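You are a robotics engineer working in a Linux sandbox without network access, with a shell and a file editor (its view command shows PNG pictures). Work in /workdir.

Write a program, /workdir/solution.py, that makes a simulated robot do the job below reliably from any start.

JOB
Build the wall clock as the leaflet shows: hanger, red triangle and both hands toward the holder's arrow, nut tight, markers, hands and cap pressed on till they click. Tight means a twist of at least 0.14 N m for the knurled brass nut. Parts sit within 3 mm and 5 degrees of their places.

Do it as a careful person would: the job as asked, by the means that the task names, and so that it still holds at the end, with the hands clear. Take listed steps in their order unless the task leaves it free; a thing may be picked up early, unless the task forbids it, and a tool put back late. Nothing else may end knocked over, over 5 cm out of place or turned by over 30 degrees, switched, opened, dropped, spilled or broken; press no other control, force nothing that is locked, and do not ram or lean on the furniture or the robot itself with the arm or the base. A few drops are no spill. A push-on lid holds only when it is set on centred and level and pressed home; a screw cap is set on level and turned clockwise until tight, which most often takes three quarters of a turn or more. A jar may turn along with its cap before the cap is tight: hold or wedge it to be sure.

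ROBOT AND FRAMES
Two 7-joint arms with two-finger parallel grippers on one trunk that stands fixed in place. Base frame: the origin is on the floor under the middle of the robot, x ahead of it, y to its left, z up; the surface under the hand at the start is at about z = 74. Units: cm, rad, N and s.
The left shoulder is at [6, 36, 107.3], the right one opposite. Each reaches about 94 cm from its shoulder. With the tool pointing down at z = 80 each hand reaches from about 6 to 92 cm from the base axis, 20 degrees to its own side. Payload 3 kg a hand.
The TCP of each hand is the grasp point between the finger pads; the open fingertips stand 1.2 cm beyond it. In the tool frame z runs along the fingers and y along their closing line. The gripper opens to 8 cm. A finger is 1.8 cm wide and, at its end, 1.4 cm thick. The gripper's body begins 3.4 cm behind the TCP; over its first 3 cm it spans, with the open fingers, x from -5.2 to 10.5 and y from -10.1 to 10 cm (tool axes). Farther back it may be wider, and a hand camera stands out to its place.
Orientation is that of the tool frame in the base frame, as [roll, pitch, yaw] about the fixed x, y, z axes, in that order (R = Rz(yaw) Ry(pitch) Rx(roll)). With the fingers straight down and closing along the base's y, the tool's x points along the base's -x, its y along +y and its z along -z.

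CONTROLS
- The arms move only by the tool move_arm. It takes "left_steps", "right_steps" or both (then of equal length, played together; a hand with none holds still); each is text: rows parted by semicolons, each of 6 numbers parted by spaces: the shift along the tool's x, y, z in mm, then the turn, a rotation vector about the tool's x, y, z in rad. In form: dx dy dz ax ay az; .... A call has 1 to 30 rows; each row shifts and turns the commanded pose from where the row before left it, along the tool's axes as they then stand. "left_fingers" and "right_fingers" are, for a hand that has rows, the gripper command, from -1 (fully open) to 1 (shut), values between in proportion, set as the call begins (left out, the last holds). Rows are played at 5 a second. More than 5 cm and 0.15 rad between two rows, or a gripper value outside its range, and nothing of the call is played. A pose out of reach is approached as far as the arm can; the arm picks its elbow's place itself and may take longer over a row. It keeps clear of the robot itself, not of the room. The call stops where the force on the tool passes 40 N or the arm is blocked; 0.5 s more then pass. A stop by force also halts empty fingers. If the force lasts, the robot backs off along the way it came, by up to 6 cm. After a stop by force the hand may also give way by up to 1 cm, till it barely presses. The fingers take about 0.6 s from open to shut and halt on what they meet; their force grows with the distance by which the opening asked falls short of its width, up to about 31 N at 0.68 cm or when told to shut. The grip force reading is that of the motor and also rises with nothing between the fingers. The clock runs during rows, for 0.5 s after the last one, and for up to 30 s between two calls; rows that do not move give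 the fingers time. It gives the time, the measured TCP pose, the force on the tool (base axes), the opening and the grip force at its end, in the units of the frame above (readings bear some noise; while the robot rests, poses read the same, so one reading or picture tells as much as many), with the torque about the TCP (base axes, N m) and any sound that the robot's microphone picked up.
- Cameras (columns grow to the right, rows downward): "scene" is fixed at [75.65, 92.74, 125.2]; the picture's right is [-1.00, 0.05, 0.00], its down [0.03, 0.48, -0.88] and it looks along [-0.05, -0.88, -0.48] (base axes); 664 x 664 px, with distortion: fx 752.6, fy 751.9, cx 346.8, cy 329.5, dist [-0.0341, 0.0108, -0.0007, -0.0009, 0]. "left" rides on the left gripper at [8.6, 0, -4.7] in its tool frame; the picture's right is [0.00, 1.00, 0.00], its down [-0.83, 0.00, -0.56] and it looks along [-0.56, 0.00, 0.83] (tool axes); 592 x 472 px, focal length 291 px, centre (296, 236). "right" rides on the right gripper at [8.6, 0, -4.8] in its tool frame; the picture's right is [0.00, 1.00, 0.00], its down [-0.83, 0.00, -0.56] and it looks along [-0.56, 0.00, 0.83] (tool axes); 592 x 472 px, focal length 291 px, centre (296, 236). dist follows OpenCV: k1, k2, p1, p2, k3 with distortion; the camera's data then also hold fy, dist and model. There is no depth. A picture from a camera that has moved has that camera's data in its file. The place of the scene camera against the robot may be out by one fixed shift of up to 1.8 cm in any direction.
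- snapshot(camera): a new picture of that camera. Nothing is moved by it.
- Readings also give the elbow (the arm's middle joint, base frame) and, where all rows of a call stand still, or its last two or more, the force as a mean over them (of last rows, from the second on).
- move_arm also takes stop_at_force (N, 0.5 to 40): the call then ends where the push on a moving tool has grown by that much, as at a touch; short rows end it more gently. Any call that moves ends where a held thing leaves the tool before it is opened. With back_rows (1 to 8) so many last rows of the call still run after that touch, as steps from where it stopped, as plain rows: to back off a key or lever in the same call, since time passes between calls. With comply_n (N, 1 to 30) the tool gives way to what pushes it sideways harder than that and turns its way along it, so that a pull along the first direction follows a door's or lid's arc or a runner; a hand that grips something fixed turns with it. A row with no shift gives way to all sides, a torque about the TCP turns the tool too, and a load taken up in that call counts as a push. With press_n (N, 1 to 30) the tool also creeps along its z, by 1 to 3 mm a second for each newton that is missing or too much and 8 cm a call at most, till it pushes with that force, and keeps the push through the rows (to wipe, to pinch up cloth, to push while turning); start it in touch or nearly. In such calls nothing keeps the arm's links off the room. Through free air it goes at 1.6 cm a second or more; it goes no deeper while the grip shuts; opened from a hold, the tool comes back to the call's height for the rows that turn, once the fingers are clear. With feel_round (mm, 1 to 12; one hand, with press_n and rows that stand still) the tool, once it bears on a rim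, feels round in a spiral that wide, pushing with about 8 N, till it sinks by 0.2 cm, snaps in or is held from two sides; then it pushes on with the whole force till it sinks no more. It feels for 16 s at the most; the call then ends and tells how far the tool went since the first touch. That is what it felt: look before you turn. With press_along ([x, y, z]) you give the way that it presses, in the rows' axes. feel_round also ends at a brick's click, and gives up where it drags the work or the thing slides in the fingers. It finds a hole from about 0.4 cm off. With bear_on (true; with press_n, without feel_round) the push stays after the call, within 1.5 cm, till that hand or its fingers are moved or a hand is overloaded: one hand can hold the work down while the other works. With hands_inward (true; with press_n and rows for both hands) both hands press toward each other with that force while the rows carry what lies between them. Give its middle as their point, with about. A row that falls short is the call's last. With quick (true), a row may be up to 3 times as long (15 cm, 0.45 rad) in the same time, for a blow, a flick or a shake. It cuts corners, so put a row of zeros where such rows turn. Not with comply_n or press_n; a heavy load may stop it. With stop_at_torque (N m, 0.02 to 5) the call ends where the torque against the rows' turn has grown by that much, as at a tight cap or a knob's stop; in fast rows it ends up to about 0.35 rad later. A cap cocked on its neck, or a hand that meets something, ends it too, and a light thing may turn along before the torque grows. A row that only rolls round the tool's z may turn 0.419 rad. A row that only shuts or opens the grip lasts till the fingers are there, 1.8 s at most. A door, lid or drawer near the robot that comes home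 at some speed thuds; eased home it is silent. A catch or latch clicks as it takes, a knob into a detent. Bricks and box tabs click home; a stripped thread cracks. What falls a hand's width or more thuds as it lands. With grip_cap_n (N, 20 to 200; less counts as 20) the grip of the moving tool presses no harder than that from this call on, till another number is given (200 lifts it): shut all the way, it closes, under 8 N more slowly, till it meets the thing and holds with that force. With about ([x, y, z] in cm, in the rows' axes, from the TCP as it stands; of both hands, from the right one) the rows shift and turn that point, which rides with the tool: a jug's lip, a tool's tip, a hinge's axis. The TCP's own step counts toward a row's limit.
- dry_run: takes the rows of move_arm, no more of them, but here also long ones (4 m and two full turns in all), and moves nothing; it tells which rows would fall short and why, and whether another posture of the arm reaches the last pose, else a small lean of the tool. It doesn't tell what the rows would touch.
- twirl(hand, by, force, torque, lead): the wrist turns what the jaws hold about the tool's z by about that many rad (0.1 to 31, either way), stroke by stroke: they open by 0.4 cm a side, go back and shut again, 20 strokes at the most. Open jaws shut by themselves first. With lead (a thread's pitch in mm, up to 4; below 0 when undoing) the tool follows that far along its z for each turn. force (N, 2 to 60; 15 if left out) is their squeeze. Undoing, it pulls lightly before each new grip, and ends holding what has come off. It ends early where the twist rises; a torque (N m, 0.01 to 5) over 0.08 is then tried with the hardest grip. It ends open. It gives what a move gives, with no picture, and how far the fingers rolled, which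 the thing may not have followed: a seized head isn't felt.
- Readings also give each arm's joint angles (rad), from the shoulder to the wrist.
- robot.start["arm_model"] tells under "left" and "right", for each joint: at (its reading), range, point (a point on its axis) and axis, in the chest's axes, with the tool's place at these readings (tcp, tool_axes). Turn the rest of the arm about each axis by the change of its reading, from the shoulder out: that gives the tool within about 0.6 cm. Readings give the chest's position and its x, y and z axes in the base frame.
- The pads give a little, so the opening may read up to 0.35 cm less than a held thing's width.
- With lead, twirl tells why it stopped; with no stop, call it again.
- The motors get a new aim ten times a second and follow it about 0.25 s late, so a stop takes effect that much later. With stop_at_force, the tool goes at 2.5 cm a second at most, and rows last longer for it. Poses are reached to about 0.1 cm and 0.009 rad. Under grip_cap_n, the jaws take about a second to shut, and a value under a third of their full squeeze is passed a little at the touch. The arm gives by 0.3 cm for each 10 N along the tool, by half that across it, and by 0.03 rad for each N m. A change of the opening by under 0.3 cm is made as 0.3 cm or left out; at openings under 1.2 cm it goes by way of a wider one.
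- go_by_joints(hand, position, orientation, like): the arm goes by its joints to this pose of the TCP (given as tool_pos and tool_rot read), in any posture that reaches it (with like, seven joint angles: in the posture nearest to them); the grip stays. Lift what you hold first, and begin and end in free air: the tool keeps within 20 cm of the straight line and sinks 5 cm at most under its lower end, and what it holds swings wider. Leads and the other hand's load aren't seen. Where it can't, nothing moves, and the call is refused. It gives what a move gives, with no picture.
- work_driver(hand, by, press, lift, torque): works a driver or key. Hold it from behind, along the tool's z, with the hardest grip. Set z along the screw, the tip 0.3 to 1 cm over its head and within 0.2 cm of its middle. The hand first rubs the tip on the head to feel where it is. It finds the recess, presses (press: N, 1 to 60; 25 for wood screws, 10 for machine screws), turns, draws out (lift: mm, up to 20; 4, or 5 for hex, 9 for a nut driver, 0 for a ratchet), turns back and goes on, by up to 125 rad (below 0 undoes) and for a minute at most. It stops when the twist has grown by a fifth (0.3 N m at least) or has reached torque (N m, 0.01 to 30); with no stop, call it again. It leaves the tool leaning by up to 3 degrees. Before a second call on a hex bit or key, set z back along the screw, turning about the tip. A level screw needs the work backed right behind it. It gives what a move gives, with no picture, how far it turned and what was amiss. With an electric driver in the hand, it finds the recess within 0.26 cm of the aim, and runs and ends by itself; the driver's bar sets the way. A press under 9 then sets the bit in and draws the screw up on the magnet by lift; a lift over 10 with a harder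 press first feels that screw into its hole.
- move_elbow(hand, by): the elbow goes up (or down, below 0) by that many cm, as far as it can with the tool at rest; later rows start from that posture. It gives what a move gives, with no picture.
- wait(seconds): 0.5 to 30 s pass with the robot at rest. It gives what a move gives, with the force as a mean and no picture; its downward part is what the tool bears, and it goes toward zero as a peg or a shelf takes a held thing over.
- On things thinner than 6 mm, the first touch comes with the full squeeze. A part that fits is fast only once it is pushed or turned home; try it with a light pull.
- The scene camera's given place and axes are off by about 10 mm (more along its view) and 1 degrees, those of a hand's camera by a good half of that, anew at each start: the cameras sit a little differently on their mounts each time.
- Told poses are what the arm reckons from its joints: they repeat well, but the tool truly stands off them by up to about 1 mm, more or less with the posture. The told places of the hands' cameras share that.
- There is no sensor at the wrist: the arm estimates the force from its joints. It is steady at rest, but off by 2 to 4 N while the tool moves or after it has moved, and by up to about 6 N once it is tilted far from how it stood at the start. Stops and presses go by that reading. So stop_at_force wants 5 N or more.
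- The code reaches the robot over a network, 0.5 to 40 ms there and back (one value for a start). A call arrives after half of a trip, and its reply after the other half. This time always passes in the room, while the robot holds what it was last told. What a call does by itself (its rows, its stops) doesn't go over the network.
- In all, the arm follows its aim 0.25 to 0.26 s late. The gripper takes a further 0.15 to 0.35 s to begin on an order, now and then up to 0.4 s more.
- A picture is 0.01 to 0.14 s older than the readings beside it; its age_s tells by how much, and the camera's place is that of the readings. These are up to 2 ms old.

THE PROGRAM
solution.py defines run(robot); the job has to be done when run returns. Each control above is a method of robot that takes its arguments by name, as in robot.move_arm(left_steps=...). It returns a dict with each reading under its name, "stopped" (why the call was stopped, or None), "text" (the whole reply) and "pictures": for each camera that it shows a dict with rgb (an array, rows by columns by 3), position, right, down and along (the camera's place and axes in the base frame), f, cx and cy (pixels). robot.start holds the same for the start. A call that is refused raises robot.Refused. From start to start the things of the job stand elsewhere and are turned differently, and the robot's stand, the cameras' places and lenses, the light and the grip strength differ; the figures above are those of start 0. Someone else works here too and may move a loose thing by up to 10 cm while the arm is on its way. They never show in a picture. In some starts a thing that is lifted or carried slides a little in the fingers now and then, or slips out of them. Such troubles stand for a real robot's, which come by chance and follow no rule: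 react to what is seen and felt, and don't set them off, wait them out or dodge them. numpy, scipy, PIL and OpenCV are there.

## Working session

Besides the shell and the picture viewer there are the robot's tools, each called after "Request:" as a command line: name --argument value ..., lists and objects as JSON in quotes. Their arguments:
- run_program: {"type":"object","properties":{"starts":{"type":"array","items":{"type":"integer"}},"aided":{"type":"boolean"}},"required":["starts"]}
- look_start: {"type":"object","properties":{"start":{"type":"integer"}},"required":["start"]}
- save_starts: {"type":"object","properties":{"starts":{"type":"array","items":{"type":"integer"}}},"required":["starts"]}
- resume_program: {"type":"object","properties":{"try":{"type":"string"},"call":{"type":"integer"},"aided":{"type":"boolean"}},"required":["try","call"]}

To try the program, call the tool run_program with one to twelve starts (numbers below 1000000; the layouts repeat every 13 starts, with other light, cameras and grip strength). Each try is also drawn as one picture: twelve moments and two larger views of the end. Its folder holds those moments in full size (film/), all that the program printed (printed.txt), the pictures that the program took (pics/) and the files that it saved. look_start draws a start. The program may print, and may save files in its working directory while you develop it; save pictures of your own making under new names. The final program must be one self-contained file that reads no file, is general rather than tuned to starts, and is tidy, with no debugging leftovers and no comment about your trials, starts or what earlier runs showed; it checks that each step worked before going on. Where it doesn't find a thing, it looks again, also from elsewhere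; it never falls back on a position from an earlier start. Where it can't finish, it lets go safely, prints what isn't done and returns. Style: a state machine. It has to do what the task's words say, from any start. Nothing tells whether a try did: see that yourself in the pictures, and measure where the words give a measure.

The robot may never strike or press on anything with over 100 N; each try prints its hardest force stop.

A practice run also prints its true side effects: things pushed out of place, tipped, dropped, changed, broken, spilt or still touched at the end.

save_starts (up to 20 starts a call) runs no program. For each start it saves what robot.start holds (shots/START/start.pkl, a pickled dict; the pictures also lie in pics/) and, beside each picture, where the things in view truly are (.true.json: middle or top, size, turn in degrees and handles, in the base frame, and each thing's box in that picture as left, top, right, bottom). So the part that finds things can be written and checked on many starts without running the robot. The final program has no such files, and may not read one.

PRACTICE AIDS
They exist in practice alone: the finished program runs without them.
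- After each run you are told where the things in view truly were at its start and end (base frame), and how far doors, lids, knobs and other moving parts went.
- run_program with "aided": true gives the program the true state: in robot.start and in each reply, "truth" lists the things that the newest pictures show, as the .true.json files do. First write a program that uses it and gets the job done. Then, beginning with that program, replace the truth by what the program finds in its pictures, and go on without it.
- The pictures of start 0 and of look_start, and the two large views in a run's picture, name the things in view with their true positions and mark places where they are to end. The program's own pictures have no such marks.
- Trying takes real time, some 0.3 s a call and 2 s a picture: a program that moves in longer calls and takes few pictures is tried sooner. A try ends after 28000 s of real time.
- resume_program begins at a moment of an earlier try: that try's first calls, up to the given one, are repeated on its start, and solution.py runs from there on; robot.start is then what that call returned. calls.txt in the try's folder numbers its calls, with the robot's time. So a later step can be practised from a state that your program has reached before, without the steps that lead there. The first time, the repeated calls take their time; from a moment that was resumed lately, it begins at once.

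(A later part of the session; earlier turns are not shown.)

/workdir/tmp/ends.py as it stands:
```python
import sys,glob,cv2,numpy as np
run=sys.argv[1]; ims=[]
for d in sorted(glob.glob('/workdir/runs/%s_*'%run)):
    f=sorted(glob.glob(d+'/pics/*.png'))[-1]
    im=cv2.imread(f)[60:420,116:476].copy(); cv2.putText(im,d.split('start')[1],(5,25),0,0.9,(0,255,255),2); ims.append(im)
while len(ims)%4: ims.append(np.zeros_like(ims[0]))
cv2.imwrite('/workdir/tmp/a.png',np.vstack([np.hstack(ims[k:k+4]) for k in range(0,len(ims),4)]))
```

View /workdir/tmp/a.png

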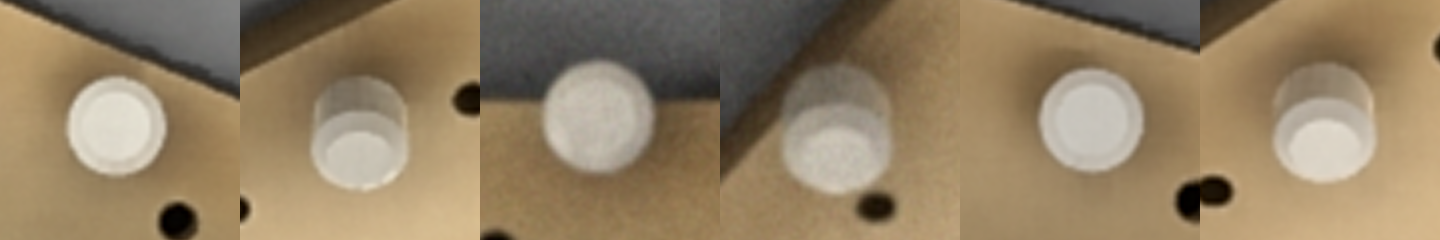

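Request:
run_program --starts '[6001,6002,6003,6004,6005,6006,6007,6008,6009,6010,6011,6012]'

```text
start 6001: the program ran to its end; ended at 1559 s after 917 calls; force stops 1, the hardest at 40 N; side effects: none; picture: runs/098_start6001/film.png
truly, at the start (base frame, cm): clock movement middle [86.3, 35.2, 77.4], turned -55.0 degrees; red rubber spacer middle [84.1, -6.6, 75.8], turned -93.0 degrees; blue resin dial middle [66.0, 41.6, 80.5], turned -99.0 degrees; steel washer middle [83.8, -12.6, 75.7], turned -93.0 degrees; knurled brass nut middle [83.5, -18.6, 75.2], turned -93.0 degrees; large gold marker middle [59.5, -5.1, 75.6], turned -74.0 degrees; large gold marker middle [60.7, -9.1, 75.6], turned -74.0 degrees; large gold marker middle [63.8, -3.9, 75.6], turned -74.0 degrees; large gold marker middle [64.9, -7.9, 75.6], turned -74.0 degrees; small white marker middle [61.9, -13.2, 75.6], turned -74.0 degrees; small white marker middle [63.1, -17.2, 75.6], turned -74.0 degrees; small white marker middle [64.3, -21.2, 75.6], turned -74.0 degrees; small white marker middle [65.5, -25.3, 75.6], turned -74.0 degrees; small white marker middle [66.1, -11.9, 75.6], turned -74.0 degrees; small white marker middle [67.3, -16.0, 75.6], turned -74.0 degrees; small white marker middle [68.5, -20.0, 75.6], turned -74.0 degrees
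truly, at the end (base frame, cm): blue resin dial middle [73.0, 15.1, 77.8], turned -91.0 degrees; knurled brass nut middle [73.0, 15.0, 78.9], turned -102.0 degrees; large gold marker middle [80.8, 14.9, 78.5], turned -60.0 degrees; large gold marker middle [72.8, 7.3, 78.5], turned -70.0 degrees; large gold marker middle [73.2, 22.9, 78.5], turned -54.0 degrees; large gold marker middle [65.2, 15.3, 78.5], turned -63.0 degrees; small white marker middle [79.8, 18.9, 78.5], turned -42.0 degrees; small white marker middle [79.7, 11.1, 78.5], turned -48.0 degrees; small white marker middle [76.8, 8.3, 78.5], turned -57.0 degrees; small white marker middle [66.3, 19.1, 78.5], turned -72.0 degrees; small white marker middle [77.0, 21.8, 78.5], turned -41.0 degrees; small white marker middle [69.2, 21.9, 78.5], turned -46.0 degrees; small white marker middle [69.0, 8.4, 78.5], turned -53.0 degrees; small white marker middle [66.2, 11.3, 78.5], turned -132.0 degrees; short hour hand middle [74.9, 15.0, 79.8], turned -91.0 degrees; long minute hand middle [75.9, 15.0, 80.7], turned -91.0 degrees
white marker: the right arm was stopped: stopped in row 10 (right hand): the held thing left the tool; the commanded pose is now the measured one
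white marker: the left arm was stopped: stopped in row 17 (left hand): the held thing left the tool; the commanded pose is now the measured one
the clock is built

start 6002: the program ran to its end; ended at 1237 s after 761 calls; force stops 0; side effects: none; picture: runs/098_start6002/film.png
truly, at the start (base frame, cm): clock movement middle [83.4, 43.1, 77.4], turned 16.0 degrees; red rubber spacer middle [81.8, -10.3, 75.8], turned -99.0 degrees; blue resin dial middle [59.2, 44.7, 80.5], turned -100.0 degrees; steel washer middle [80.8, -16.2, 75.7], turned -99.0 degrees; knurled brass nut middle [79.8, -22.2, 75.2], turned -99.0 degrees; large gold marker middle [57.7, -3.9, 75.6], turned -89.0 degrees; large gold marker middle [57.8, -8.1, 75.6], turned -89.0 degrees; large gold marker middle [62.1, -3.8, 75.6], turned -89.0 degrees; large gold marker middle [62.2, -8.0, 75.6], turned -89.0 degrees; small white marker middle [57.9, -12.3, 75.6], turned -89.0 degrees; small white marker middle [58.0, -16.5, 75.6], turned -89.0 degrees; small white marker middle [58.1, -20.7, 75.6], turned -89.0 degrees; small white marker middle [58.2, -24.9, 75.6], turned -89.0 degrees; small white marker middle [62.3, -12.2, 75.6], turned -89.0 degrees; small white marker middle [62.4, -16.4, 75.6], turned -89.0 degrees; small white marker middle [62.5, -20.6, 75.6], turned -89.0 degrees
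truly, at the end (base frame, cm): blue resin dial middle [73.0, 14.9, 77.8], turned -91.0 degrees; knurled brass nut middle [73.1, 14.9, 78.9], turned -112.0 degrees; large gold marker middle [80.8, 14.7, 78.5], turned -60.0 degrees; large gold marker middle [72.8, 7.1, 78.5], turned -87.0 degrees; large gold marker middle [73.2, 22.7, 78.5], turned -55.0 degrees; large gold marker middle [65.2, 15.1, 78.5], turned -78.0 degrees; small white marker middle [79.9, 18.6, 78.5], turned -57.0 degrees; small white marker middle [79.7, 10.8, 78.5], turned -64.0 degrees; small white marker middle [76.8, 8.0, 78.5], turned -71.0 degrees; small white marker middle [66.4, 18.9, 78.5], turned -61.0 degrees; small white marker middle [77.1, 21.5, 78.5], turned -55.0 degrees; small white marker middle [69.3, 21.7, 78.5], turned -61.0 degrees; small white marker middle [69.0, 8.2, 78.5], turned -68.0 degrees; small white marker middle [66.2, 11.1, 78.5], turned -65.0 degrees; short hour hand middle [74.9, 14.9, 79.8], turned -91.0 degrees; long minute hand middle [75.9, 14.9, 80.7], turned -91.0 degrees
the clock is built

start 6003: the program ran to its end; ended at 1294 s after 792 calls; force stops 0; side effects: none; picture: runs/098_start6003/film.png
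truly, at the start (base frame, cm): clock movement middle [85.4, 35.6, 77.4], turned -4.0 degrees; red rubber spacer middle [74.9, -11.1, 75.8], turned -91.0 degrees; blue resin dial middle [66.5, 47.3, 80.5], turned -125.0 degrees; steel washer middle [74.8, -17.1, 75.7], turned -91.0 degrees; knurled brass nut middle [74.7, -23.1, 75.2], turned -91.0 degrees; large gold marker middle [58.0, -2.8, 75.6], turned -89.0 degrees; large gold marker middle [58.1, -7.0, 75.6], turned -89.0 degrees; large gold marker middle [62.4, -2.7, 75.6], turned -89.0 degrees; large gold marker middle [62.5, -6.9, 75.6], turned -89.0 degrees; small white marker middle [58.1, -11.2, 75.6], turned -89.0 degrees; small white marker middle [58.1, -15.4, 75.6], turned -89.0 degrees; small white marker middle [58.2, -19.6, 75.6], turned -89.0 degrees; small white marker middle [58.2, -23.8, 75.6], turned -89.0 degrees; small white marker middle [62.5, -11.1, 75.6], turned -89.0 degrees; small white marker middle [62.5, -15.3, 75.6], turned -89.0 degrees; small white marker middle [62.6, -19.5, 75.6], turned -89.0 degrees
truly, at the end (base frame, cm): blue resin dial middle [73.0, 15.1, 77.8], turned -91.0 degrees; knurled brass nut middle [73.1, 15.1, 78.9], turned -104.0 degrees; large gold marker middle [80.8, 15.0, 78.5], turned -60.0 degrees; large gold marker middle [72.9, 7.3, 78.5], turned -86.0 degrees; large gold marker middle [73.1, 22.9, 78.5], turned -55.0 degrees; large gold marker middle [65.2, 15.2, 78.5], turned -77.0 degrees; small white marker middle [79.8, 18.9, 78.5], turned -57.0 degrees; small white marker middle [79.7, 11.1, 78.5], turned -64.0 degrees; small white marker middle [76.8, 8.3, 78.5], turned -72.0 degrees; small white marker middle [66.3, 19.1, 78.5],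 turned -61.0 degrees; small white marker middle [77.0, 21.8, 78.5], turned -55.0 degrees; small white marker middle [69.2, 21.9, 78.5], turned -61.0 degrees; small white marker middle [69.0, 8.4, 78.5], turned -69.0 degrees; small white marker middle [66.2, 11.3, 78.5], turned -66.0 degrees; short hour hand middle [74.9, 15.0, 79.8], turned -91.0 degrees; long minute hand middle [75.9, 15.0, 80.7], turned -91.0 degrees
minute hand: the minute hand is no longer where it was
the clock is built

start 6004: the program ran to its end; ended at 1230 s after 762 calls; force stops 0; side effects: none; picture: runs/098_start6004/film.png
truly, at the start (base frame, cm): clock movement middle [87.1, 37.5, 77.4], turned -15.0 degrees; red rubber spacer middle [81.3, -6.3, 75.8], turned -78.0 degrees; blue resin dial middle [65.7, 46.4, 80.5], turned -111.0 degrees; steel washer middle [82.6, -12.2, 75.7], turned -78.0 degrees; knurled brass nut middle [83.8, -18.0, 75.2], turned -78.0 degrees; large gold marker middle [62.6, -2.0, 75.6], turned -100.0 degrees; large gold marker middle [61.8, -6.1, 75.6], turned -100.0 degrees; large gold marker middle [66.9, -2.7, 75.6], turned -100.0 degrees; large gold marker middle [66.2, -6.9, 75.6], turned -100.0 degrees; small white marker middle [61.1, -10.3, 75.6], turned -100.0 degrees; small white marker middle [60.4, -14.4, 75.6], turned -100.0 degrees; small white marker middle [59.6, -18.5, 75.6], turned -100.0 degrees; small white marker middle [58.9, -22.7, 75.6], turned -100.0 degrees; small white marker middle [65.4, -11.0, 75.6], turned -100.0 degrees; small white marker middle [64.7, -15.2, 75.6], turned -100.0 degrees; small white marker middle [64.0, -19.3, 75.6], turned -100.0 degrees
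truly, at the end (base frame, cm): blue resin dial middle [73.0, 15.0, 77.8], turned -92.0 degrees; knurled brass nut middle [73.1, 15.0, 78.9], turned -76.0 degrees; large gold marker middle [80.8, 14.8, 78.5], turned -120.0 degrees; large gold marker middle [72.8, 7.2, 78.5], turned -101.0 degrees; large gold marker middle [73.2, 22.8, 78.5], turned -70.0 degrees; large gold marker middle [65.2, 15.3, 78.5], turned -78.0 degrees; small white marker middle [79.8, 18.7, 78.5], turned -74.0 degrees; small white marker middle [79.6, 10.9, 78.5], turned -78.0 degrees; small white marker middle [76.7, 8.2, 78.5], turned -88.0 degrees; small white marker middle [66.3, 19.1, 78.5], turned -76.0 degrees; small white marker middle [77.1, 21.7, 78.5], turned -70.0 degrees; small white marker middle [69.3, 21.9, 78.5], turned -77.0 degrees; small white marker middle [68.9, 8.4, 78.5], turned -85.0 degrees; small white marker middle [66.1, 11.3, 78.5], turned -66.0 degrees; short hour hand middle [74.9, 15.0, 79.8], turned -91.0 degrees; long minute hand middle [75.9, 15.0, 80.7], turned -91.0 degrees
the clock is built

start 6005: the program ran to its end; ended at 1226 s after 753 calls; force stops 0; side effects: none; picture: runs/098_start6005/film.png
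truly, at the start (base frame, cm): clock movement middle [82.8, 40.5, 77.4], turned -19.0 degrees; red rubber spacer middle [86.6, -8.5, 75.8], turned -92.0 degrees; blue resin dial middle [64.5, 40.4, 80.5], turned -70.0 degrees; steel washer middle [86.3, -14.5, 75.7], turned -92.0 degrees; knurled brass nut middle [86.1, -20.5, 75.2], turned -92.0 degrees; large gold marker middle [64.9, -9.6, 75.6], turned -97.0 degrees; large gold marker middle [64.5, -13.7, 75.6], turned -97.0 degrees; large gold marker middle [69.3, -10.1, 75.6], turned -97.0 degrees; large gold marker middle [68.8, -14.2, 75.6], turned -97.0 degrees; small white marker middle [64.0, -17.9, 75.6], turned -97.0 degrees; small white marker middle [63.5, -22.1, 75.6], turned -97.0 degrees; small white marker middle [63.0, -26.3, 75.6], turned -97.0 degrees; small white marker middle [62.6, -30.4, 75.6], turned -97.0 degrees; small white marker middle [68.4, -18.4, 75.6], turned -97.0 degrees; small white marker middle [67.9, -22.6, 75.6], turned -97.0 degrees; small white marker middle [67.4, -26.8, 75.6], turned -97.0 degrees
truly, at the end (base frame, cm): blue resin dial middle [73.1, 15.0, 77.8], turned -91.0 degrees; knurled brass nut middle [73.1, 15.0, 78.9], turned -102.0 degrees; large gold marker middle [80.9, 14.9, 78.5], turned -59.0 degrees; large gold marker middle [73.0, 7.2, 78.5], turned -87.0 degrees; large gold marker middle [73.2, 22.8, 78.5], turned -54.0 degrees; large gold marker middle [65.3, 15.1, 78.5], turned -78.0 degrees; small white marker middle [79.9, 18.8, 78.5], turned -73.0 degrees; small white marker middle [79.8, 11.0, 78.5], turned -64.0 degrees; small white marker middle [76.9, 8.2, 78.5], turned -71.0 degrees; small white marker middle [66.4, 19.0, 78.5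], turned -62.0 degrees; small white marker middle [77.1, 21.7, 78.5], turned -72.0 degrees; small white marker middle [69.3, 21.8, 78.5], turned -62.0 degrees; small white marker middle [69.1, 8.3, 78.5], turned -68.0 degrees; small white marker middle [66.3, 11.2, 78.5], turned -65.0 degrees; short hour hand middle [74.9, 14.9, 79.8], turned -91.0 degrees; long minute hand middle [75.9, 14.9, 80.7], turned -90.0 degrees
the clock is built

start 6006: the program ran to its end; ended at 1259 s after 767 calls; force stops 2, the hardest at 40 N; side effects: none; picture: runs/098_start6006/film.png
truly, at the start (base frame, cm): clock movement middle [80.4, 40.3, 77.4], turned -22.0 degrees; red rubber spacer middle [83.4, -7.6, 75.8], turned -92.0 degrees; blue resin dial middle [63.3, 42.1, 80.5], turned -84.0 degrees; steel washer middle [83.3, -13.6, 75.7], turned -92.0 degrees; knurled brass nut middle [83.1, -19.6, 75.2], turned -92.0 degrees; large gold marker middle [64.7, -4.8, 75.6], turned -100.0 degrees; large gold marker middle [63.9, -9.0, 75.6], turned -100.0 degrees; large gold marker middle [69.0, -5.6, 75.6], turned -100.0 degrees; large gold marker middle [68.2, -9.8, 75.6], turned -100.0 degrees; small white marker middle [63.1, -13.1, 75.6], turned -100.0 degrees; small white marker middle [62.4, -17.2, 75.6], turned -100.0 degrees; small white marker middle [61.6, -21.4, 75.6], turned -100.0 degrees; small white marker middle [60.9, -25.5, 75.6], turned -100.0 degrees; small white marker middle [67.5, -13.9, 75.6], turned -100.0 degrees; small white marker middle [66.7, -18.0, 75.6], turned -100.0 degrees; small white marker middle [65.9, -22.2, 75.6], turned -100.0 degrees
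truly, at the end (base frame, cm): blue resin dial middle [73.0, 15.0, 77.8], turned -91.0 degrees; knurled brass nut middle [73.0, 15.0, 78.9], turned -99.0 degrees; large gold marker middle [80.8, 14.9, 78.5], turned -120.0 degrees; large gold marker middle [72.9, 7.2, 78.5], turned -86.0 degrees; large gold marker middle [73.1, 22.8, 78.5], turned -116.0 degrees; large gold marker middle [65.2, 15.1, 78.5], turned -78.0 degrees; small white marker middle [79.8, 18.8, 78.5], turned -73.0 degrees; small white marker middle [79.7, 11.0, 78.5], turned -78.0 degrees; small white marker middle [76.8, 8.2, 78.5], turned -87.0 degrees; small white marker middle [66.3, 19.0, 78.5], turned -62.0 degrees; small white marker middle [77.0, 21.7, 78.5], turned -71.0 degrees; small white marker middle [69.2, 21.8, 78.5], turned -77.0 degrees; small white marker middle [69.0, 8.3, 78.5], turned -84.0 degrees; small white marker middle [66.2, 11.2, 78.5], turned -67.0 degrees; short hour hand middle [74.8, 14.9, 79.8], turned -91.0 degrees; long minute hand middle [75.8, 14.9, 80.7], turned -91.0 degrees
the clock is built

start 6007: the program ran to its end; ended at 1305 s after 789 calls; force stops 0; side effects: none; picture: runs/098_start6007/film.png
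truly, at the start (base frame, cm): clock movement middle [87.0, 35.8, 77.4], turned -45.0 degrees; red rubber spacer middle [85.9, -9.3, 75.8], turned -97.0 degrees; blue resin dial middle [64.6, 37.0, 80.5], turned -92.0 degrees; steel washer middle [85.1, -15.3, 75.7], turned -97.0 degrees; knurled brass nut middle [84.4, -21.2, 75.2], turned -97.0 degrees; large gold marker middle [64.7, -8.1, 75.6], turned -85.0 degrees; large gold marker middle [65.0, -12.3, 75.6], turned -85.0 degrees; large gold marker middle [69.1, -7.8, 75.6], turned -85.0 degrees; large gold marker middle [69.4, -12.0, 75.6], turned -85.0 degrees; small white marker middle [65.4, -16.5, 75.6], turned -85.0 degrees; small white marker middle [65.7, -20.7, 75.6], turned -85.0 degrees; small white marker middle [66.0, -24.9, 75.6], turned -85.0 degrees; small white marker middle [66.4, -29.1, 75.6], turned -85.0 degrees; small white marker middle [69.7, -16.1, 75.6], turned -85.0 degrees; small white marker middle [70.1, -20.3, 75.6], turned -85.0 degrees; small white marker middle [70.4, -24.5, 75.6], turned -85.0 degrees
truly, at the end (base frame, cm): blue resin dial middle [72.9, 14.9, 77.8], turned -90.0 degrees; knurled brass nut middle [73.0, 14.9, 78.9], turned -99.0 degrees; large gold marker middle [80.7, 14.8, 78.5], turned -60.0 degrees; large gold marker middle [72.8, 7.1, 78.5], turned -72.0 degrees; large gold marker middle [73.0, 22.7, 78.5], turned -55.0 degrees; large gold marker middle [65.1, 15.0, 78.5], turned -62.0 degrees; small white marker middle [79.7, 18.7, 78.5], turned -57.0 degrees; small white marker middle [79.6, 10.9, 78.5], turned -64.0 degrees; small white marker middle [76.8, 8.1, 78.5], turned -58.0 degrees; small white marker middle [66.2, 18.8, 78.5],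 turned -70.0 degrees; small white marker middle [76.9, 21.6, 78.5], turned -56.0 degrees; small white marker middle [69.1, 21.7, 78.5], turned -60.0 degrees; small white marker middle [69.0, 8.2, 78.5], turned -54.0 degrees; small white marker middle [66.1, 11.0, 78.5], turned -51.0 degrees; short hour hand middle [74.8, 14.9, 79.8], turned -91.0 degrees; long minute hand middle [75.8, 15.0, 80.7], turned -89.0 degrees
minute hand: the right arm was stopped: stopped in row 17 (right hand): the held thing left the tool; the commanded pose is now the measured one
the clock is built

start 6008: the program ran to its end; ended at 1269 s after 787 calls; force stops 0; side effects: none; picture: runs/098_start6008/film.png
truly, at the start (base frame, cm): clock movement middle [86.8, 37.9, 77.4], turned -18.0 degrees; red rubber spacer middle [84.8, -3.5, 75.8], turned -88.0 degrees; blue resin dial middle [66.9, 44.7, 80.5], turned -129.0 degrees; steel washer middle [85.0, -9.5, 75.7], turned -88.0 degrees; knurled brass nut middle [85.2, -15.5, 75.2], turned -88.0 degrees; large gold marker middle [60.4, -0.5, 75.6], turned -91.0 degrees; large gold marker middle [60.3, -4.7, 75.6], turned -91.0 degrees; large gold marker middle [64.8, -0.6, 75.6], turned -91.0 degrees; large gold marker middle [64.7, -4.8, 75.6], turned -91.0 degrees; small white marker middle [60.3, -8.9, 75.6], turned -91.0 degrees; small white marker middle [60.2, -13.1, 75.6], turned -91.0 degrees; small white marker middle [60.1, -17.3, 75.6], turned -91.0 degrees; small white marker middle [60.0, -21.5, 75.6], turned -91.0 degrees; small white marker middle [64.7, -9.0, 75.6], turned -91.0 degrees; small white marker middle [64.6, -13.2, 75.6], turned -91.0 degrees; small white marker middle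 [64.5, -17.4, 75.6], turned -91.0 degrees
truly, at the end (base frame, cm): blue resin dial middle [73.0, 14.9, 77.8], turned -92.0 degrees; knurled brass nut middle [73.0, 14.9, 78.9], turned -105.0 degrees; large gold marker middle [80.8, 14.7, 78.5], turned -59.0 degrees; large gold marker middle [72.7, 7.1, 78.5], turned -86.0 degrees; large gold marker middle [73.2, 22.7, 78.5], turned -54.0 degrees; large gold marker middle [65.2, 15.2, 78.5], turned -78.0 degrees; small white marker middle [79.8, 18.6, 78.5], turned -58.0 degrees; small white marker middle [79.6, 10.8, 78.5], turned -63.0 degrees; small white marker middle [76.7, 8.1, 78.5], turned -72.0 degrees; small white marker middle [66.3, 19.0, 78.5], turned -62.0 degrees; small white marker middle [77.1, 21.6, 78.5], turned -70.0 degrees; small white marker middle [69.3, 21.8, 78.5], turned -62.0 degrees; small white marker middle [68.9, 8.3, 78.5], turned -68.0 degrees; small white marker middle [66.1, 11.2, 78.5], turned -67.0 degrees; short hour hand middle [74.9, 14.9, 79.8], turned -91.0 degrees; long minute hand middle [75.9, 14.9, 80.7], turned -91.0 degrees
the clock is built

start 6009: the program ran to its end; ended at 1972 s after 1039 calls; force stops 0; side effects: none; picture: runs/098_start6009/film.png
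truly, at the start (base frame, cm): clock movement middle [81.7, 41.7, 77.4], turned -7.0 degrees; red rubber spacer middle [84.6, -0.6, 75.8], turned -93.0 degrees; blue resin dial middle [61.0, 40.0, 80.5], turned -135.0 degrees; steel washer middle [84.2, -6.6, 75.7], turned -93.0 degrees; knurled brass nut middle [83.9, -12.6, 75.2], turned -93.0 degrees; large gold marker middle [65.1, -1.4, 75.6], turned -102.0 degrees; large gold marker middle [64.2, -5.5, 75.6], turned -102.0 degrees; large gold marker middle [69.4, -2.3, 75.6], turned -102.0 degrees; large gold marker middle [68.5, -6.4, 75.6], turned -102.0 degrees; small white marker middle [63.4, -9.6, 75.6], turned -102.0 degrees; small white marker middle [62.5, -13.7, 75.6], turned -102.0 degrees; small white marker middle [61.6, -17.8, 75.6], turned -102.0 degrees; small white marker middle [60.8, -21.9, 75.6], turned -102.0 degrees; small white marker middle [67.7, -10.5, 75.6], turned -102.0 degrees; small white marker middle [66.8, -14.6, 75.6], turned -102.0 degrees; small white marker middle [65.9, -18.7, 75.6], turned -102.0 degrees
truly, at the end (base frame, cm): clock movement middle [74.2, 15.0, 78.3], turned -92.0 degrees; blue resin dial middle [73.0, 15.0, 77.8], turned -92.0 degrees; knurled brass nut middle [73.0, 15.0, 78.9], turned -106.0 degrees; large gold marker middle [80.8, 14.7, 78.5], turned -120.0 degrees; large gold marker middle [72.6, 7.2, 78.5], turned -103.0 degrees; large gold marker middle [73.3, 22.8, 78.5], turned -116.0 degrees; large gold marker middle [65.2, 15.4, 78.5], turned -79.0 degrees; small white marker middle [79.9, 18.6, 78.6], turned -74.0 degrees; small white marker middle [79.5, 10.9, 78.6], turned -80.0 degrees; small white marker middle [73.2, 3.9,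 75.1], turned -113.0 degrees; small white marker middle [60.8, -21.9, 75.6], turned -102.0 degrees; small white marker middle [77.2, 21.6, 78.6], turned -71.0 degrees; small white marker middle [69.4, 22.0, 78.6], turned -78.0 degrees; small white marker middle [65.9, -18.7, 75.6], turned -102.0 degrees; small white marker middle [65.1, -22.9, 75.6], turned -102.0 degrees; short hour hand middle [79.0, -1.2, 75.2], turned 177.0 degrees
white marker: the right arm was stopped: stopped in row 18 (right hand): the held thing left the tool; the commanded pose is now the measured one
white marker: the white marker is nowhere in sight
white marker: the white marker is nowhere in sight
white marker: the white marker is nowhere in sight
white marker: the white marker is nowhere in sight
not done: white marker, white marker, white marker, white marker, pressing the white markers, hour hand, minute hand, cap, last inspection

start 6010: the program ran to its end; ended at 1234 s after 745 calls; force stops 0; side effects: none; picture: runs/098_start6010/film.png
truly, at the start (base frame, cm): clock movement middle [84.4, 42.8, 77.4], turned -38.0 degrees; red rubber spacer middle [80.0, -9.6, 75.8], turned -80.0 degrees; blue resin dial middle [64.9, 35.5, 80.5], turned -94.0 degrees; steel washer middle [81.1, -15.5, 75.7], turned -80.0 degrees; knurled brass nut middle [82.2, -21.4, 75.2], turned -80.0 degrees; large gold marker middle [59.4, -5.5, 75.6], turned -86.0 degrees; large gold marker middle [59.6, -9.7, 75.6], turned -86.0 degrees; large gold marker middle [63.8, -5.3, 75.6], turned -86.0 degrees; large gold marker middle [64.0, -9.5, 75.6], turned -86.0 degrees; small white marker middle [59.9, -13.9, 75.6], turned -86.0 degrees; small white marker middle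 [60.1, -18.1, 75.6], turned -86.0 degrees; small white marker middle [60.4, -22.3, 75.6], turned -86.0 degrees; small white marker middle [60.7, -26.5, 75.6], turned -86.0 degrees; small white marker middle [64.3, -13.7, 75.6], turned -86.0 degrees; small white marker middle [64.5, -17.8, 75.6], turned -86.0 degrees; small white marker middle [64.8, -22.0, 75.6], turned -86.0 degrees
truly, at the end (base frame, cm): blue resin dial middle [72.9, 15.1, 77.8], turned -91.0 degrees; knurled brass nut middle [73.0, 15.1, 78.9], turned -74.0 degrees; large gold marker middle [80.7, 14.9, 78.5], turned -60.0 degrees; large gold marker middle [72.8, 7.3, 78.5], turned -87.0 degrees; large gold marker middle [73.1, 22.9, 78.5], turned -53.0 degrees; large gold marker middle [65.1, 15.3, 78.5], turned -62.0 degrees; small white marker middle [79.8, 18.8, 78.5], turned -58.0 degrees; small white marker middle [79.6, 11.0, 78.5], turned -63.0 degrees; small white marker middle [76.7, 8.3, 78.5], turned -71.0 degrees; small white marker middle [66.3, 19.1, 78.5], turned -47.0 degrees; small white marker middle [77.0, 21.8, 78.5], turned -56.0 degrees; small white marker middle [69.2, 21.9, 78.5], turned -61.0 degrees; small white marker middle [68.9, 8.4, 78.5], turned -69.0 degrees; small white marker middle [66.1, 11.4, 78.5], turned -51.0 degrees; short hour hand middle [74.9, 15.0, 79.8], turned -91.0 degrees; long minute hand middle [75.9, 15.0, 80.7], turned -91.0 degrees
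the clock is built

start 6011: the program ran to its end; ended at 1176 s after 722 calls; force stops 0; side effects: none; picture: runs/098_start6011/film.png
truly, at the start (base frame, cm): clock movement middle [86.9, 34.6, 77.4], turned -16.0 degrees; red rubber spacer middle [84.6, -5.6, 75.8], turned -91.0 degrees; blue resin dial middle [64.2, 39.2, 80.5], turned -129.0 degrees; steel washer middle [84.5, -11.6, 75.7], turned -91.0 degrees; knurled brass nut middle [84.5, -17.6, 75.2], turned -91.0 degrees; large gold marker middle [59.1, -1.3, 75.6], turned -87.0 degrees; large gold marker middle [59.3, -5.5, 75.6], turned -87.0 degrees; large gold marker middle [63.5, -1.1, 75.6], turned -87.0 degrees; large gold marker middle [63.7, -5.3, 75.6], turned -87.0 degrees; small white marker middle [59.5, -9.7, 75.6], turned -87.0 degrees; small white marker middle [59.8, -13.9, 75.6], turned -87.0 degrees; small white marker middle [60.0, -18.1, 75.6], turned -87.0 degrees; small white marker middle [60.2, -22.3, 75.6], turned -87.0 degrees; small white marker middle [63.9, -9.5, 75.6], turned -87.0 degrees; small white marker middle [64.1, -13.7, 75.6], turned -87.0 degrees; small white marker middle [64.4, -17.9, 75.6], turned -87.0 degrees
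truly, at the end (base frame, cm): blue resin dial middle [73.0, 15.1, 77.8], turned -90.0 degrees; steel washer middle [73.0, 15.1, 78.4], turned -69.0 degrees; knurled brass nut middle [72.9, 15.0, 78.9], turned -112.0 degrees; large gold marker middle [80.8, 15.0, 78.5], turned -59.0 degrees; large gold marker middle [73.0, 7.3, 78.5], turned -87.0 degrees; large gold marker middle [73.1, 22.9, 78.5], turned -55.0 degrees; large gold marker middle [65.2, 15.1, 78.5], turned -78.0 degrees; small white marker middle [79.8, 18.9, 78.5], turned -58.0 degrees; small white marker middle [79.7, 11.1, 78.5], turned -62.0 degrees; small white marker middle [76.9, 8.3, 78.5], turned -71.0 degrees; small white marker middle [66.3, 19.0, 78.5], turned -62.0 degrees; small white marker middle [77.0, 21.8, 78.5], turned -55.0 degrees; small white marker middle [69.2, 21.8, 78.5], turned -62.0 degrees; small white marker middle [69.1, 8.3, 78.5], turned -68.0 degrees; small white marker middle [66.2, 11.2, 78.5], turned -66.0 degrees; short hour hand middle [74.8, 15.0, 79.8], turned -91.0 degrees
the clock is built

start 6012: the program ran to its end; ended at 1284 s after 784 calls; force stops 0; side effects: none; picture: runs/098_start6012/film.png
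truly, at the start (base frame, cm): clock movement middle [88.9, 35.9, 77.4], turned -14.0 degrees; red rubber spacer middle [81.8, -10.6, 75.8], turned -93.0 degrees; blue resin dial middle [62.0, 43.3, 80.5], turned -105.0 degrees; steel washer middle [81.5, -16.6, 75.7], turned -93.0 degrees; knurled brass nut middle [81.2, -22.6, 75.2], turned -93.0 degrees; large gold marker middle [59.7, -4.2, 75.6], turned -83.0 degrees; large gold marker middle [60.2, -8.4, 75.6], turned -83.0 degrees; large gold marker middle [64.1, -3.7, 75.6], turned -83.0 degrees; large gold marker middle [64.6, -7.9, 75.6], turned -83.0 degrees; small white marker middle [60.7, -12.6, 75.6], turned -83.0 degrees; small white marker middle [61.2, -16.8, 75.6], turned -83.0 degrees; small white marker middle [61.7, -20.9, 75.6], turned -83.0 degrees; small white marker middle [62.1, -25.1, 75.6], turned -83.0 degrees; small white marker middle [65.1, -12.1, 75.6], turned -83.0 degrees; small white marker middle [65.5, -16.3, 75.6], turned -83.0 degrees; small white marker middle [66.0, -20.4, 75.6], turned -83.0 degrees
truly, at the end (base frame, cm): blue resin dial middle [73.0, 14.9, 77.8], turned -91.0 degrees; knurled brass nut middle [73.1, 14.9, 78.9], turned -40.0 degrees; large gold marker middle [80.8, 14.8, 78.5], turned -60.0 degrees; large gold marker middle [72.9, 7.1, 78.5], turned -71.0 degrees; large gold marker middle [73.1, 22.7, 78.5], turned -54.0 degrees; large gold marker middle [65.2, 15.0, 78.5], turned -61.0 degrees; small white marker middle [79.8, 18.7, 78.5], turned -57.0 degrees; small white marker middle [79.7, 10.9, 78.5], turned -63.0 degrees; small white marker middle [76.8, 8.1, 78.5], turned -72.0 degrees; small white marker middle [66.3, 18.9, 78.5],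 turned -48.0 degrees; small white marker middle [77.0, 21.6, 78.5], turned -57.0 degrees; small white marker middle [69.2, 21.7, 78.5], turned -61.0 degrees; small white marker middle [69.0, 8.2, 78.5], turned -69.0 degrees; small white marker middle [66.2, 11.1, 78.5], turned -52.0 degrees; short hour hand middle [74.9, 14.9, 79.8], turned -91.0 degrees; long minute hand middle [75.9, 14.9, 80.7], turned -91.0 degrees
nut: the right arm was stopped: stopped in row 9 (right hand): the held thing left the tool; the commanded pose is now the measured one
cap: the right arm was stopped: stopped in row 11 (right hand): the held thing left the tool; the commanded pose is now the measured one
the clock is built
```

```bash
cd /workdir && md5sum solution.py final_096.py && python tmp/ends.py 098 && ls tries 2>/dev/null | tail -5; ls
```

```text
b7a051ae0efabdbb3e0f84a1c44979f1  solution.py
b7a051ae0efabdbb3e0f84a1c44979f1  final_096.py
final_050.py
final_072.py
final_080.py
final_085.py
final_096.py
mk.py
pics
runs
shots
solution.py
src
src_bak_043
src_bak_072
src_bak_080
src_bak_085
src_bak_096
src_old
start0
tmp
```

View /workdir/tmp/a.png

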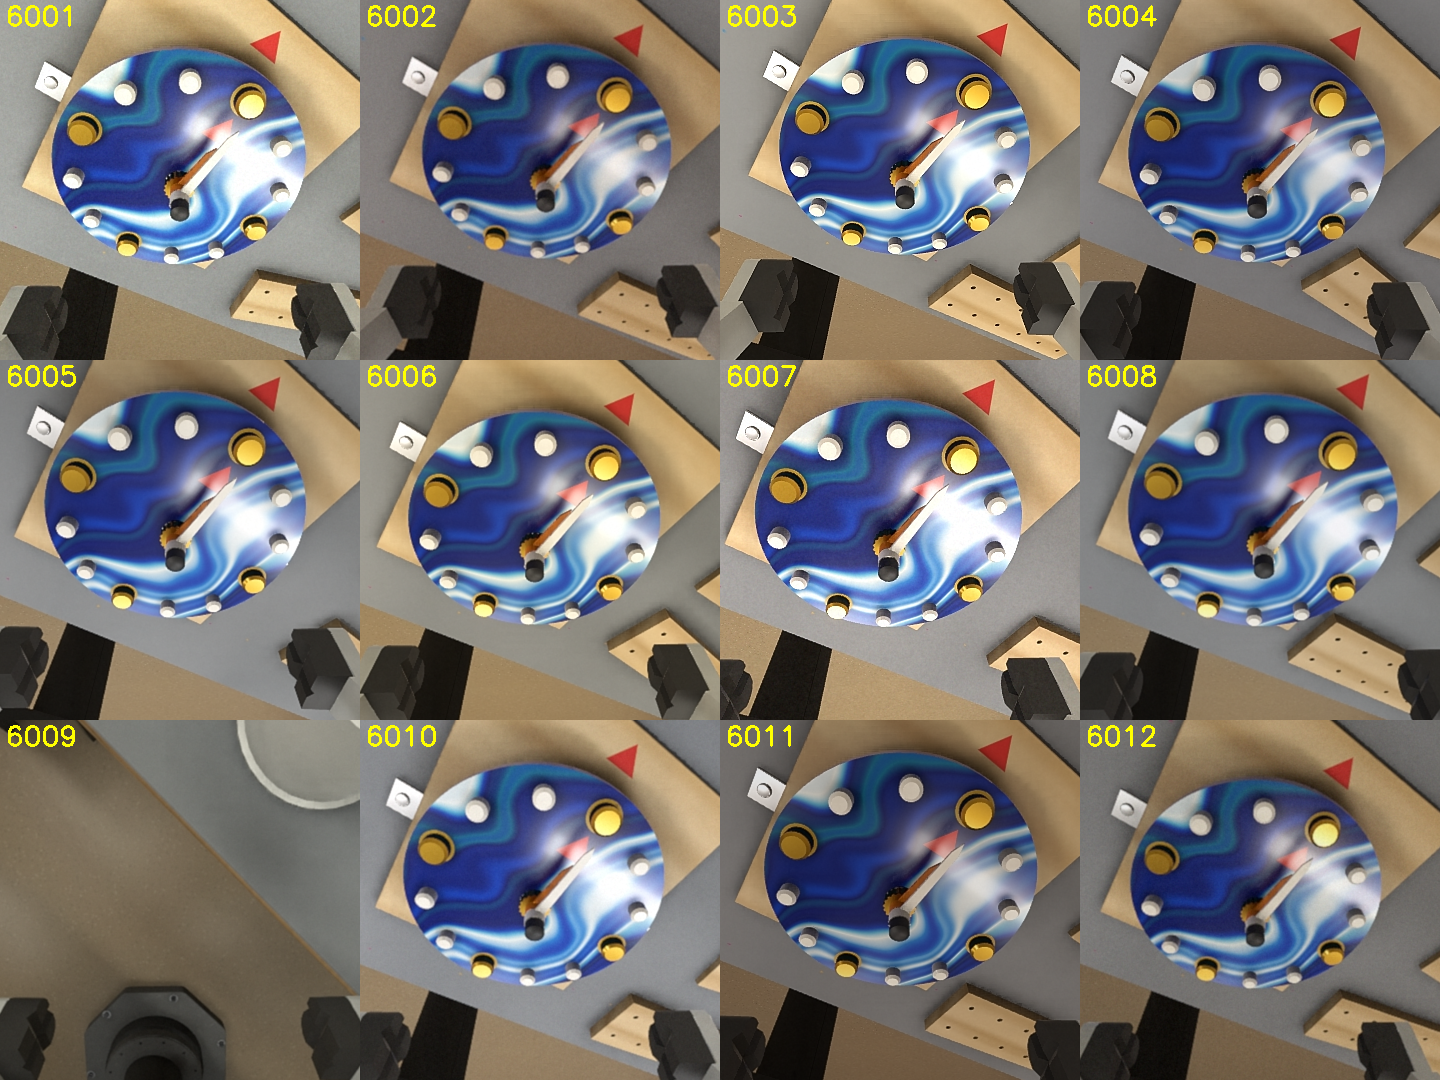

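```bash
cd /workdir && ls runs | tail -14; cat runs/098_start6009/printed.txt; ls runs/098_start6009/pics | tail -60 | tr '\n' ' '; cat tmp/ends.py; cat tmp/pp.py
```

```text
097_start204
097_start205
098_start6001
098_start6002
098_start6003
098_start6004
098_start6005
098_start6006
098_start6007
098_start6008
098_start6009
098_start6010
098_start6011
098_start6012
white marker: the right arm was stopped: stopped in row 18 (right hand): the held thing left the tool; the commanded pose is now the measured one
white marker: the white marker is nowhere in sight
white marker: the white marker is nowhere in sight
white marker: the white marker is nowhere in sight
white marker: the white marker is nowhere in sight
not done: white marker, white marker, white marker, white marker, pressing the white markers, hour hand, minute hand, cap, last inspection
937_right.json 937_right.png 939_right.json 939_right.png 941_right.json 941_right.png 943_right.json 943_right.png 945_right.json 945_right.png 947_right.json 947_right.png 949_right.json 949_right.png 951_right.json 951_right.png 954_left.json 954_left.png 957_left.json 957_left.png 959_left.json 959_left.png 961_left.json 961_left.png 963_left.json 963_left.png 965_left.json 965_left.png 967_left.json 967_left.png 969_left.json 969_left.png 971_left.json 971_left.png 973_left.json 973_left.png 975_left.json 975_left.png 977_left.json 977_left.png 979_left.json 979_left.png 981_left.json 981_left.png 984_right.json 984_right.png 986_right.json 986_right.png 988_right.json 988_right.png 990_right.json 990_right.png 992_right.json 992_right.png 994_right.json 994_right.png 997_left.json 997_left.png 999_left.json 999_left.png import sys,glob,cv2,numpy as np
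run=sys.argv[1]; ims=[]
for d in sorted(glob.glob('/workdir/runs/%s_*'%run)):
    f=sorted(glob.glob(d+'/pics/*.png'))[-1]
    im=cv2.imread(f)[60:420,116:476].copy(); cv2.putText(im,d.split('start')[1],(5,25),0,0.9,(0,255,255),2); ims.append(im)
while len(ims)%4: ims.append(np.zeros_like(ims[0]))
cv2.imwrite('/workdir/tmp/a.png',np.vstack([np.hstack(ims[k:k+4]) for k in range(0,len(ims),4)]))
import sys,cv2,glob,numpy as np
d=sys.argv[1]; cols=int(sys.argv[2]); x0,y0,x1,y1=map(int,sys.argv[3].split(',')); S=float(sys.argv[4])
ims=[]
for n in sys.argv[5:]:
    f=glob.glob(f'runs/{d}/pics/{int(n):03d}_*.png')[0]
    im=cv2.resize(cv2.imread(f)[y0:y1,x0:x1],None,fx=S,fy=S,interpolation=cv2.INTER_CUBIC)
    cv2.putText(im,n,(4,16),0,.6,(0,255,255),2); ims.append(im)
H,W=ims[0].shape[:2]; rows=(len(ims)+cols-1)//cols
M=np.zeros((rows*H,cols*W,3),np.uint8)
for k,i in enumerate(ims): M[k//cols*H:k//cols*H+H,k%cols*W:k%cols*W+W]=i
cv2.imwrite('tmp/a.png',M)
```

```bash
cd /workdir && ls runs/098_start6009; grep -n "left the tool" runs/098_start6009/calls.txt | cut -c1-200 | head; wc -l runs/098_start6009/calls.txt; ls runs/098_start6009/pics | grep png | sort -n | awk -F_ '$1>640' | head -70 | tr '\n' ' '; grep -n "def lookalikes" -A45 src/p7*
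```

```text
calls.txt
film
film.png
pics
printed.txt
solution.py
1039 runs/098_start6009/calls.txt
642_left.png 644_left.png 646_left.png 648_left.png 650_left.png 652_left.png 654_left.png 656_left.png 659_right.png 661_right.png 665_left.png 667_left.png 669_left.png 671_left.png 673_left.png 675_left.png 678_right.png 680_right.png 682_right.png 684_right.png 688_left.png 691_left.png 693_left.png 695_left.png 697_left.png 699_left.png 701_left.png 703_left.png 705_left.png 707_left.png 710_right.png 713_right.png 715_right.png 717_right.png 720_left.png 722_left.png 725_right.png 729_left.png 731_left.png 733_left.png 735_left.png 737_left.png 740_left.png 742_left.png 744_left.png 746_left.png 748_left.png 750_left.png 752_left.png 754_left.png 756_left.png 759_right.png 761_right.png 763_right.png 765_right.png 767_right.png 769_right.png 773_left.png 775_left.png 777_left.png 779_left.png 781_left.png 783_left.png 786_right.png 788_right.png 790_right.png 792_right.png 794_right.png 796_right.png 800_left.png 155:    def lookalikes(self, views, part):
156-        """What could be taken for a part: the printed rings round holes that it does not cover, and steel tabs."""
157-        covered = [part.pin and all(view.share(on(self.dial, hole + circle(0.2)), part.colour) > 0.8 for view in views)
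158-                   for hole in HOLES]
159-        rings = [HOLES[k] + circle(1.25 if k in GOLD_HOLES else 0.7) for k in range(12) if not covered[k]]
160-        tab = np.array([(x, y, 0.25 - POCKET_FLOOR) for x, y in rectangle(2.7, 2.7)])
161-        tabs = [screw + tab for screw in SCREWS if part.colour in ("white", "steel")]
162-        return [on(self.dial, ring) for ring in rings] + [on(self.holder, tab) for tab in tabs]
163-
164-    def strays(self, views, part, place, radius, fine=False):
165-        """How a part may lie loose near a place: (pose, score) for each ground and tilt, the likeliest first."""
166-        room, lookalikes, found = self.room(), self.lookalikes(views, part), []
167-        extent = 2.0 if part.pointer and not fine else None
168-        for floor in room.floors(place, radius):
169-            poses = resting_poses(part, np.r_[place[:2], floor], fine)
170-            ledge = part.flat and any(floor + 0.3 < top < floor + 1.6 for top in room.floors(place, radius))
171-            for over in (0, 1.3) if ledge else (0,):      # it may lie behind a low edge, or lean on it
172-                blind = [view.without([*room.bodies(floor + over), *lookalikes]) for view in views]
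173-                found += [(pose, score) for pose, score in rank(blind, part, poses, radius, extent)
174-                          if score > 0.1 and floor in room.floors(pose, part.extent)]
175-        kinds = {}
176-        for pose, score in sorted(found, key=lambda stray: -stray[1]):
177-            kinds.setdefault((round(pose[2], 1), round(tilt_of(pose), 1)), (pose, score))
178-        return list(kinds.values())
179-
180-    def suspects(self, view, part, spot):
181-        """The places round a spot where a part seems to lie, the likeliest first."""
182-        tiles = [spot + (x, y, 0) for x, y in product((-9, -3, 3, 9), repeat=2)]
183-        found = [stray for tile in tiles for stray in self.strays([view], part, tile, 3.3)[:1]]
184-        places = [pose for pose, score in sorted(found, key=lambda stray: -stray[1]) if score > 0.2]
185-        return [place for k, place in enumerate(places) if all(gap(place, other) > 1.5 for other in places[:k])]
186-
187-
188-# ----------------------------------------------------------------------------------- planning
189-
190-SPINS = np.arange(-12, 12) * np.pi / 12
191-PART_LEAN = 0.35                          # shows the held part and its seat well
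192-SEAT_LEANS = (-0.25, 1.25)
193-TABLE_LEANS = np.linspace(-0.55, 0.84, 9)
194-SPARE_PLACES = [np.array([x, y, 0.0]) for x in range(63, 85, 3) for y in range(-42, 49, 3)]
195-SEATED_LINES = np.radians([62, 69])       # of the cradle at the holder: in reach, clear of its posts
196-
197-
198-@dataclass
199-class Grasp:
200-    hold: Hold
```

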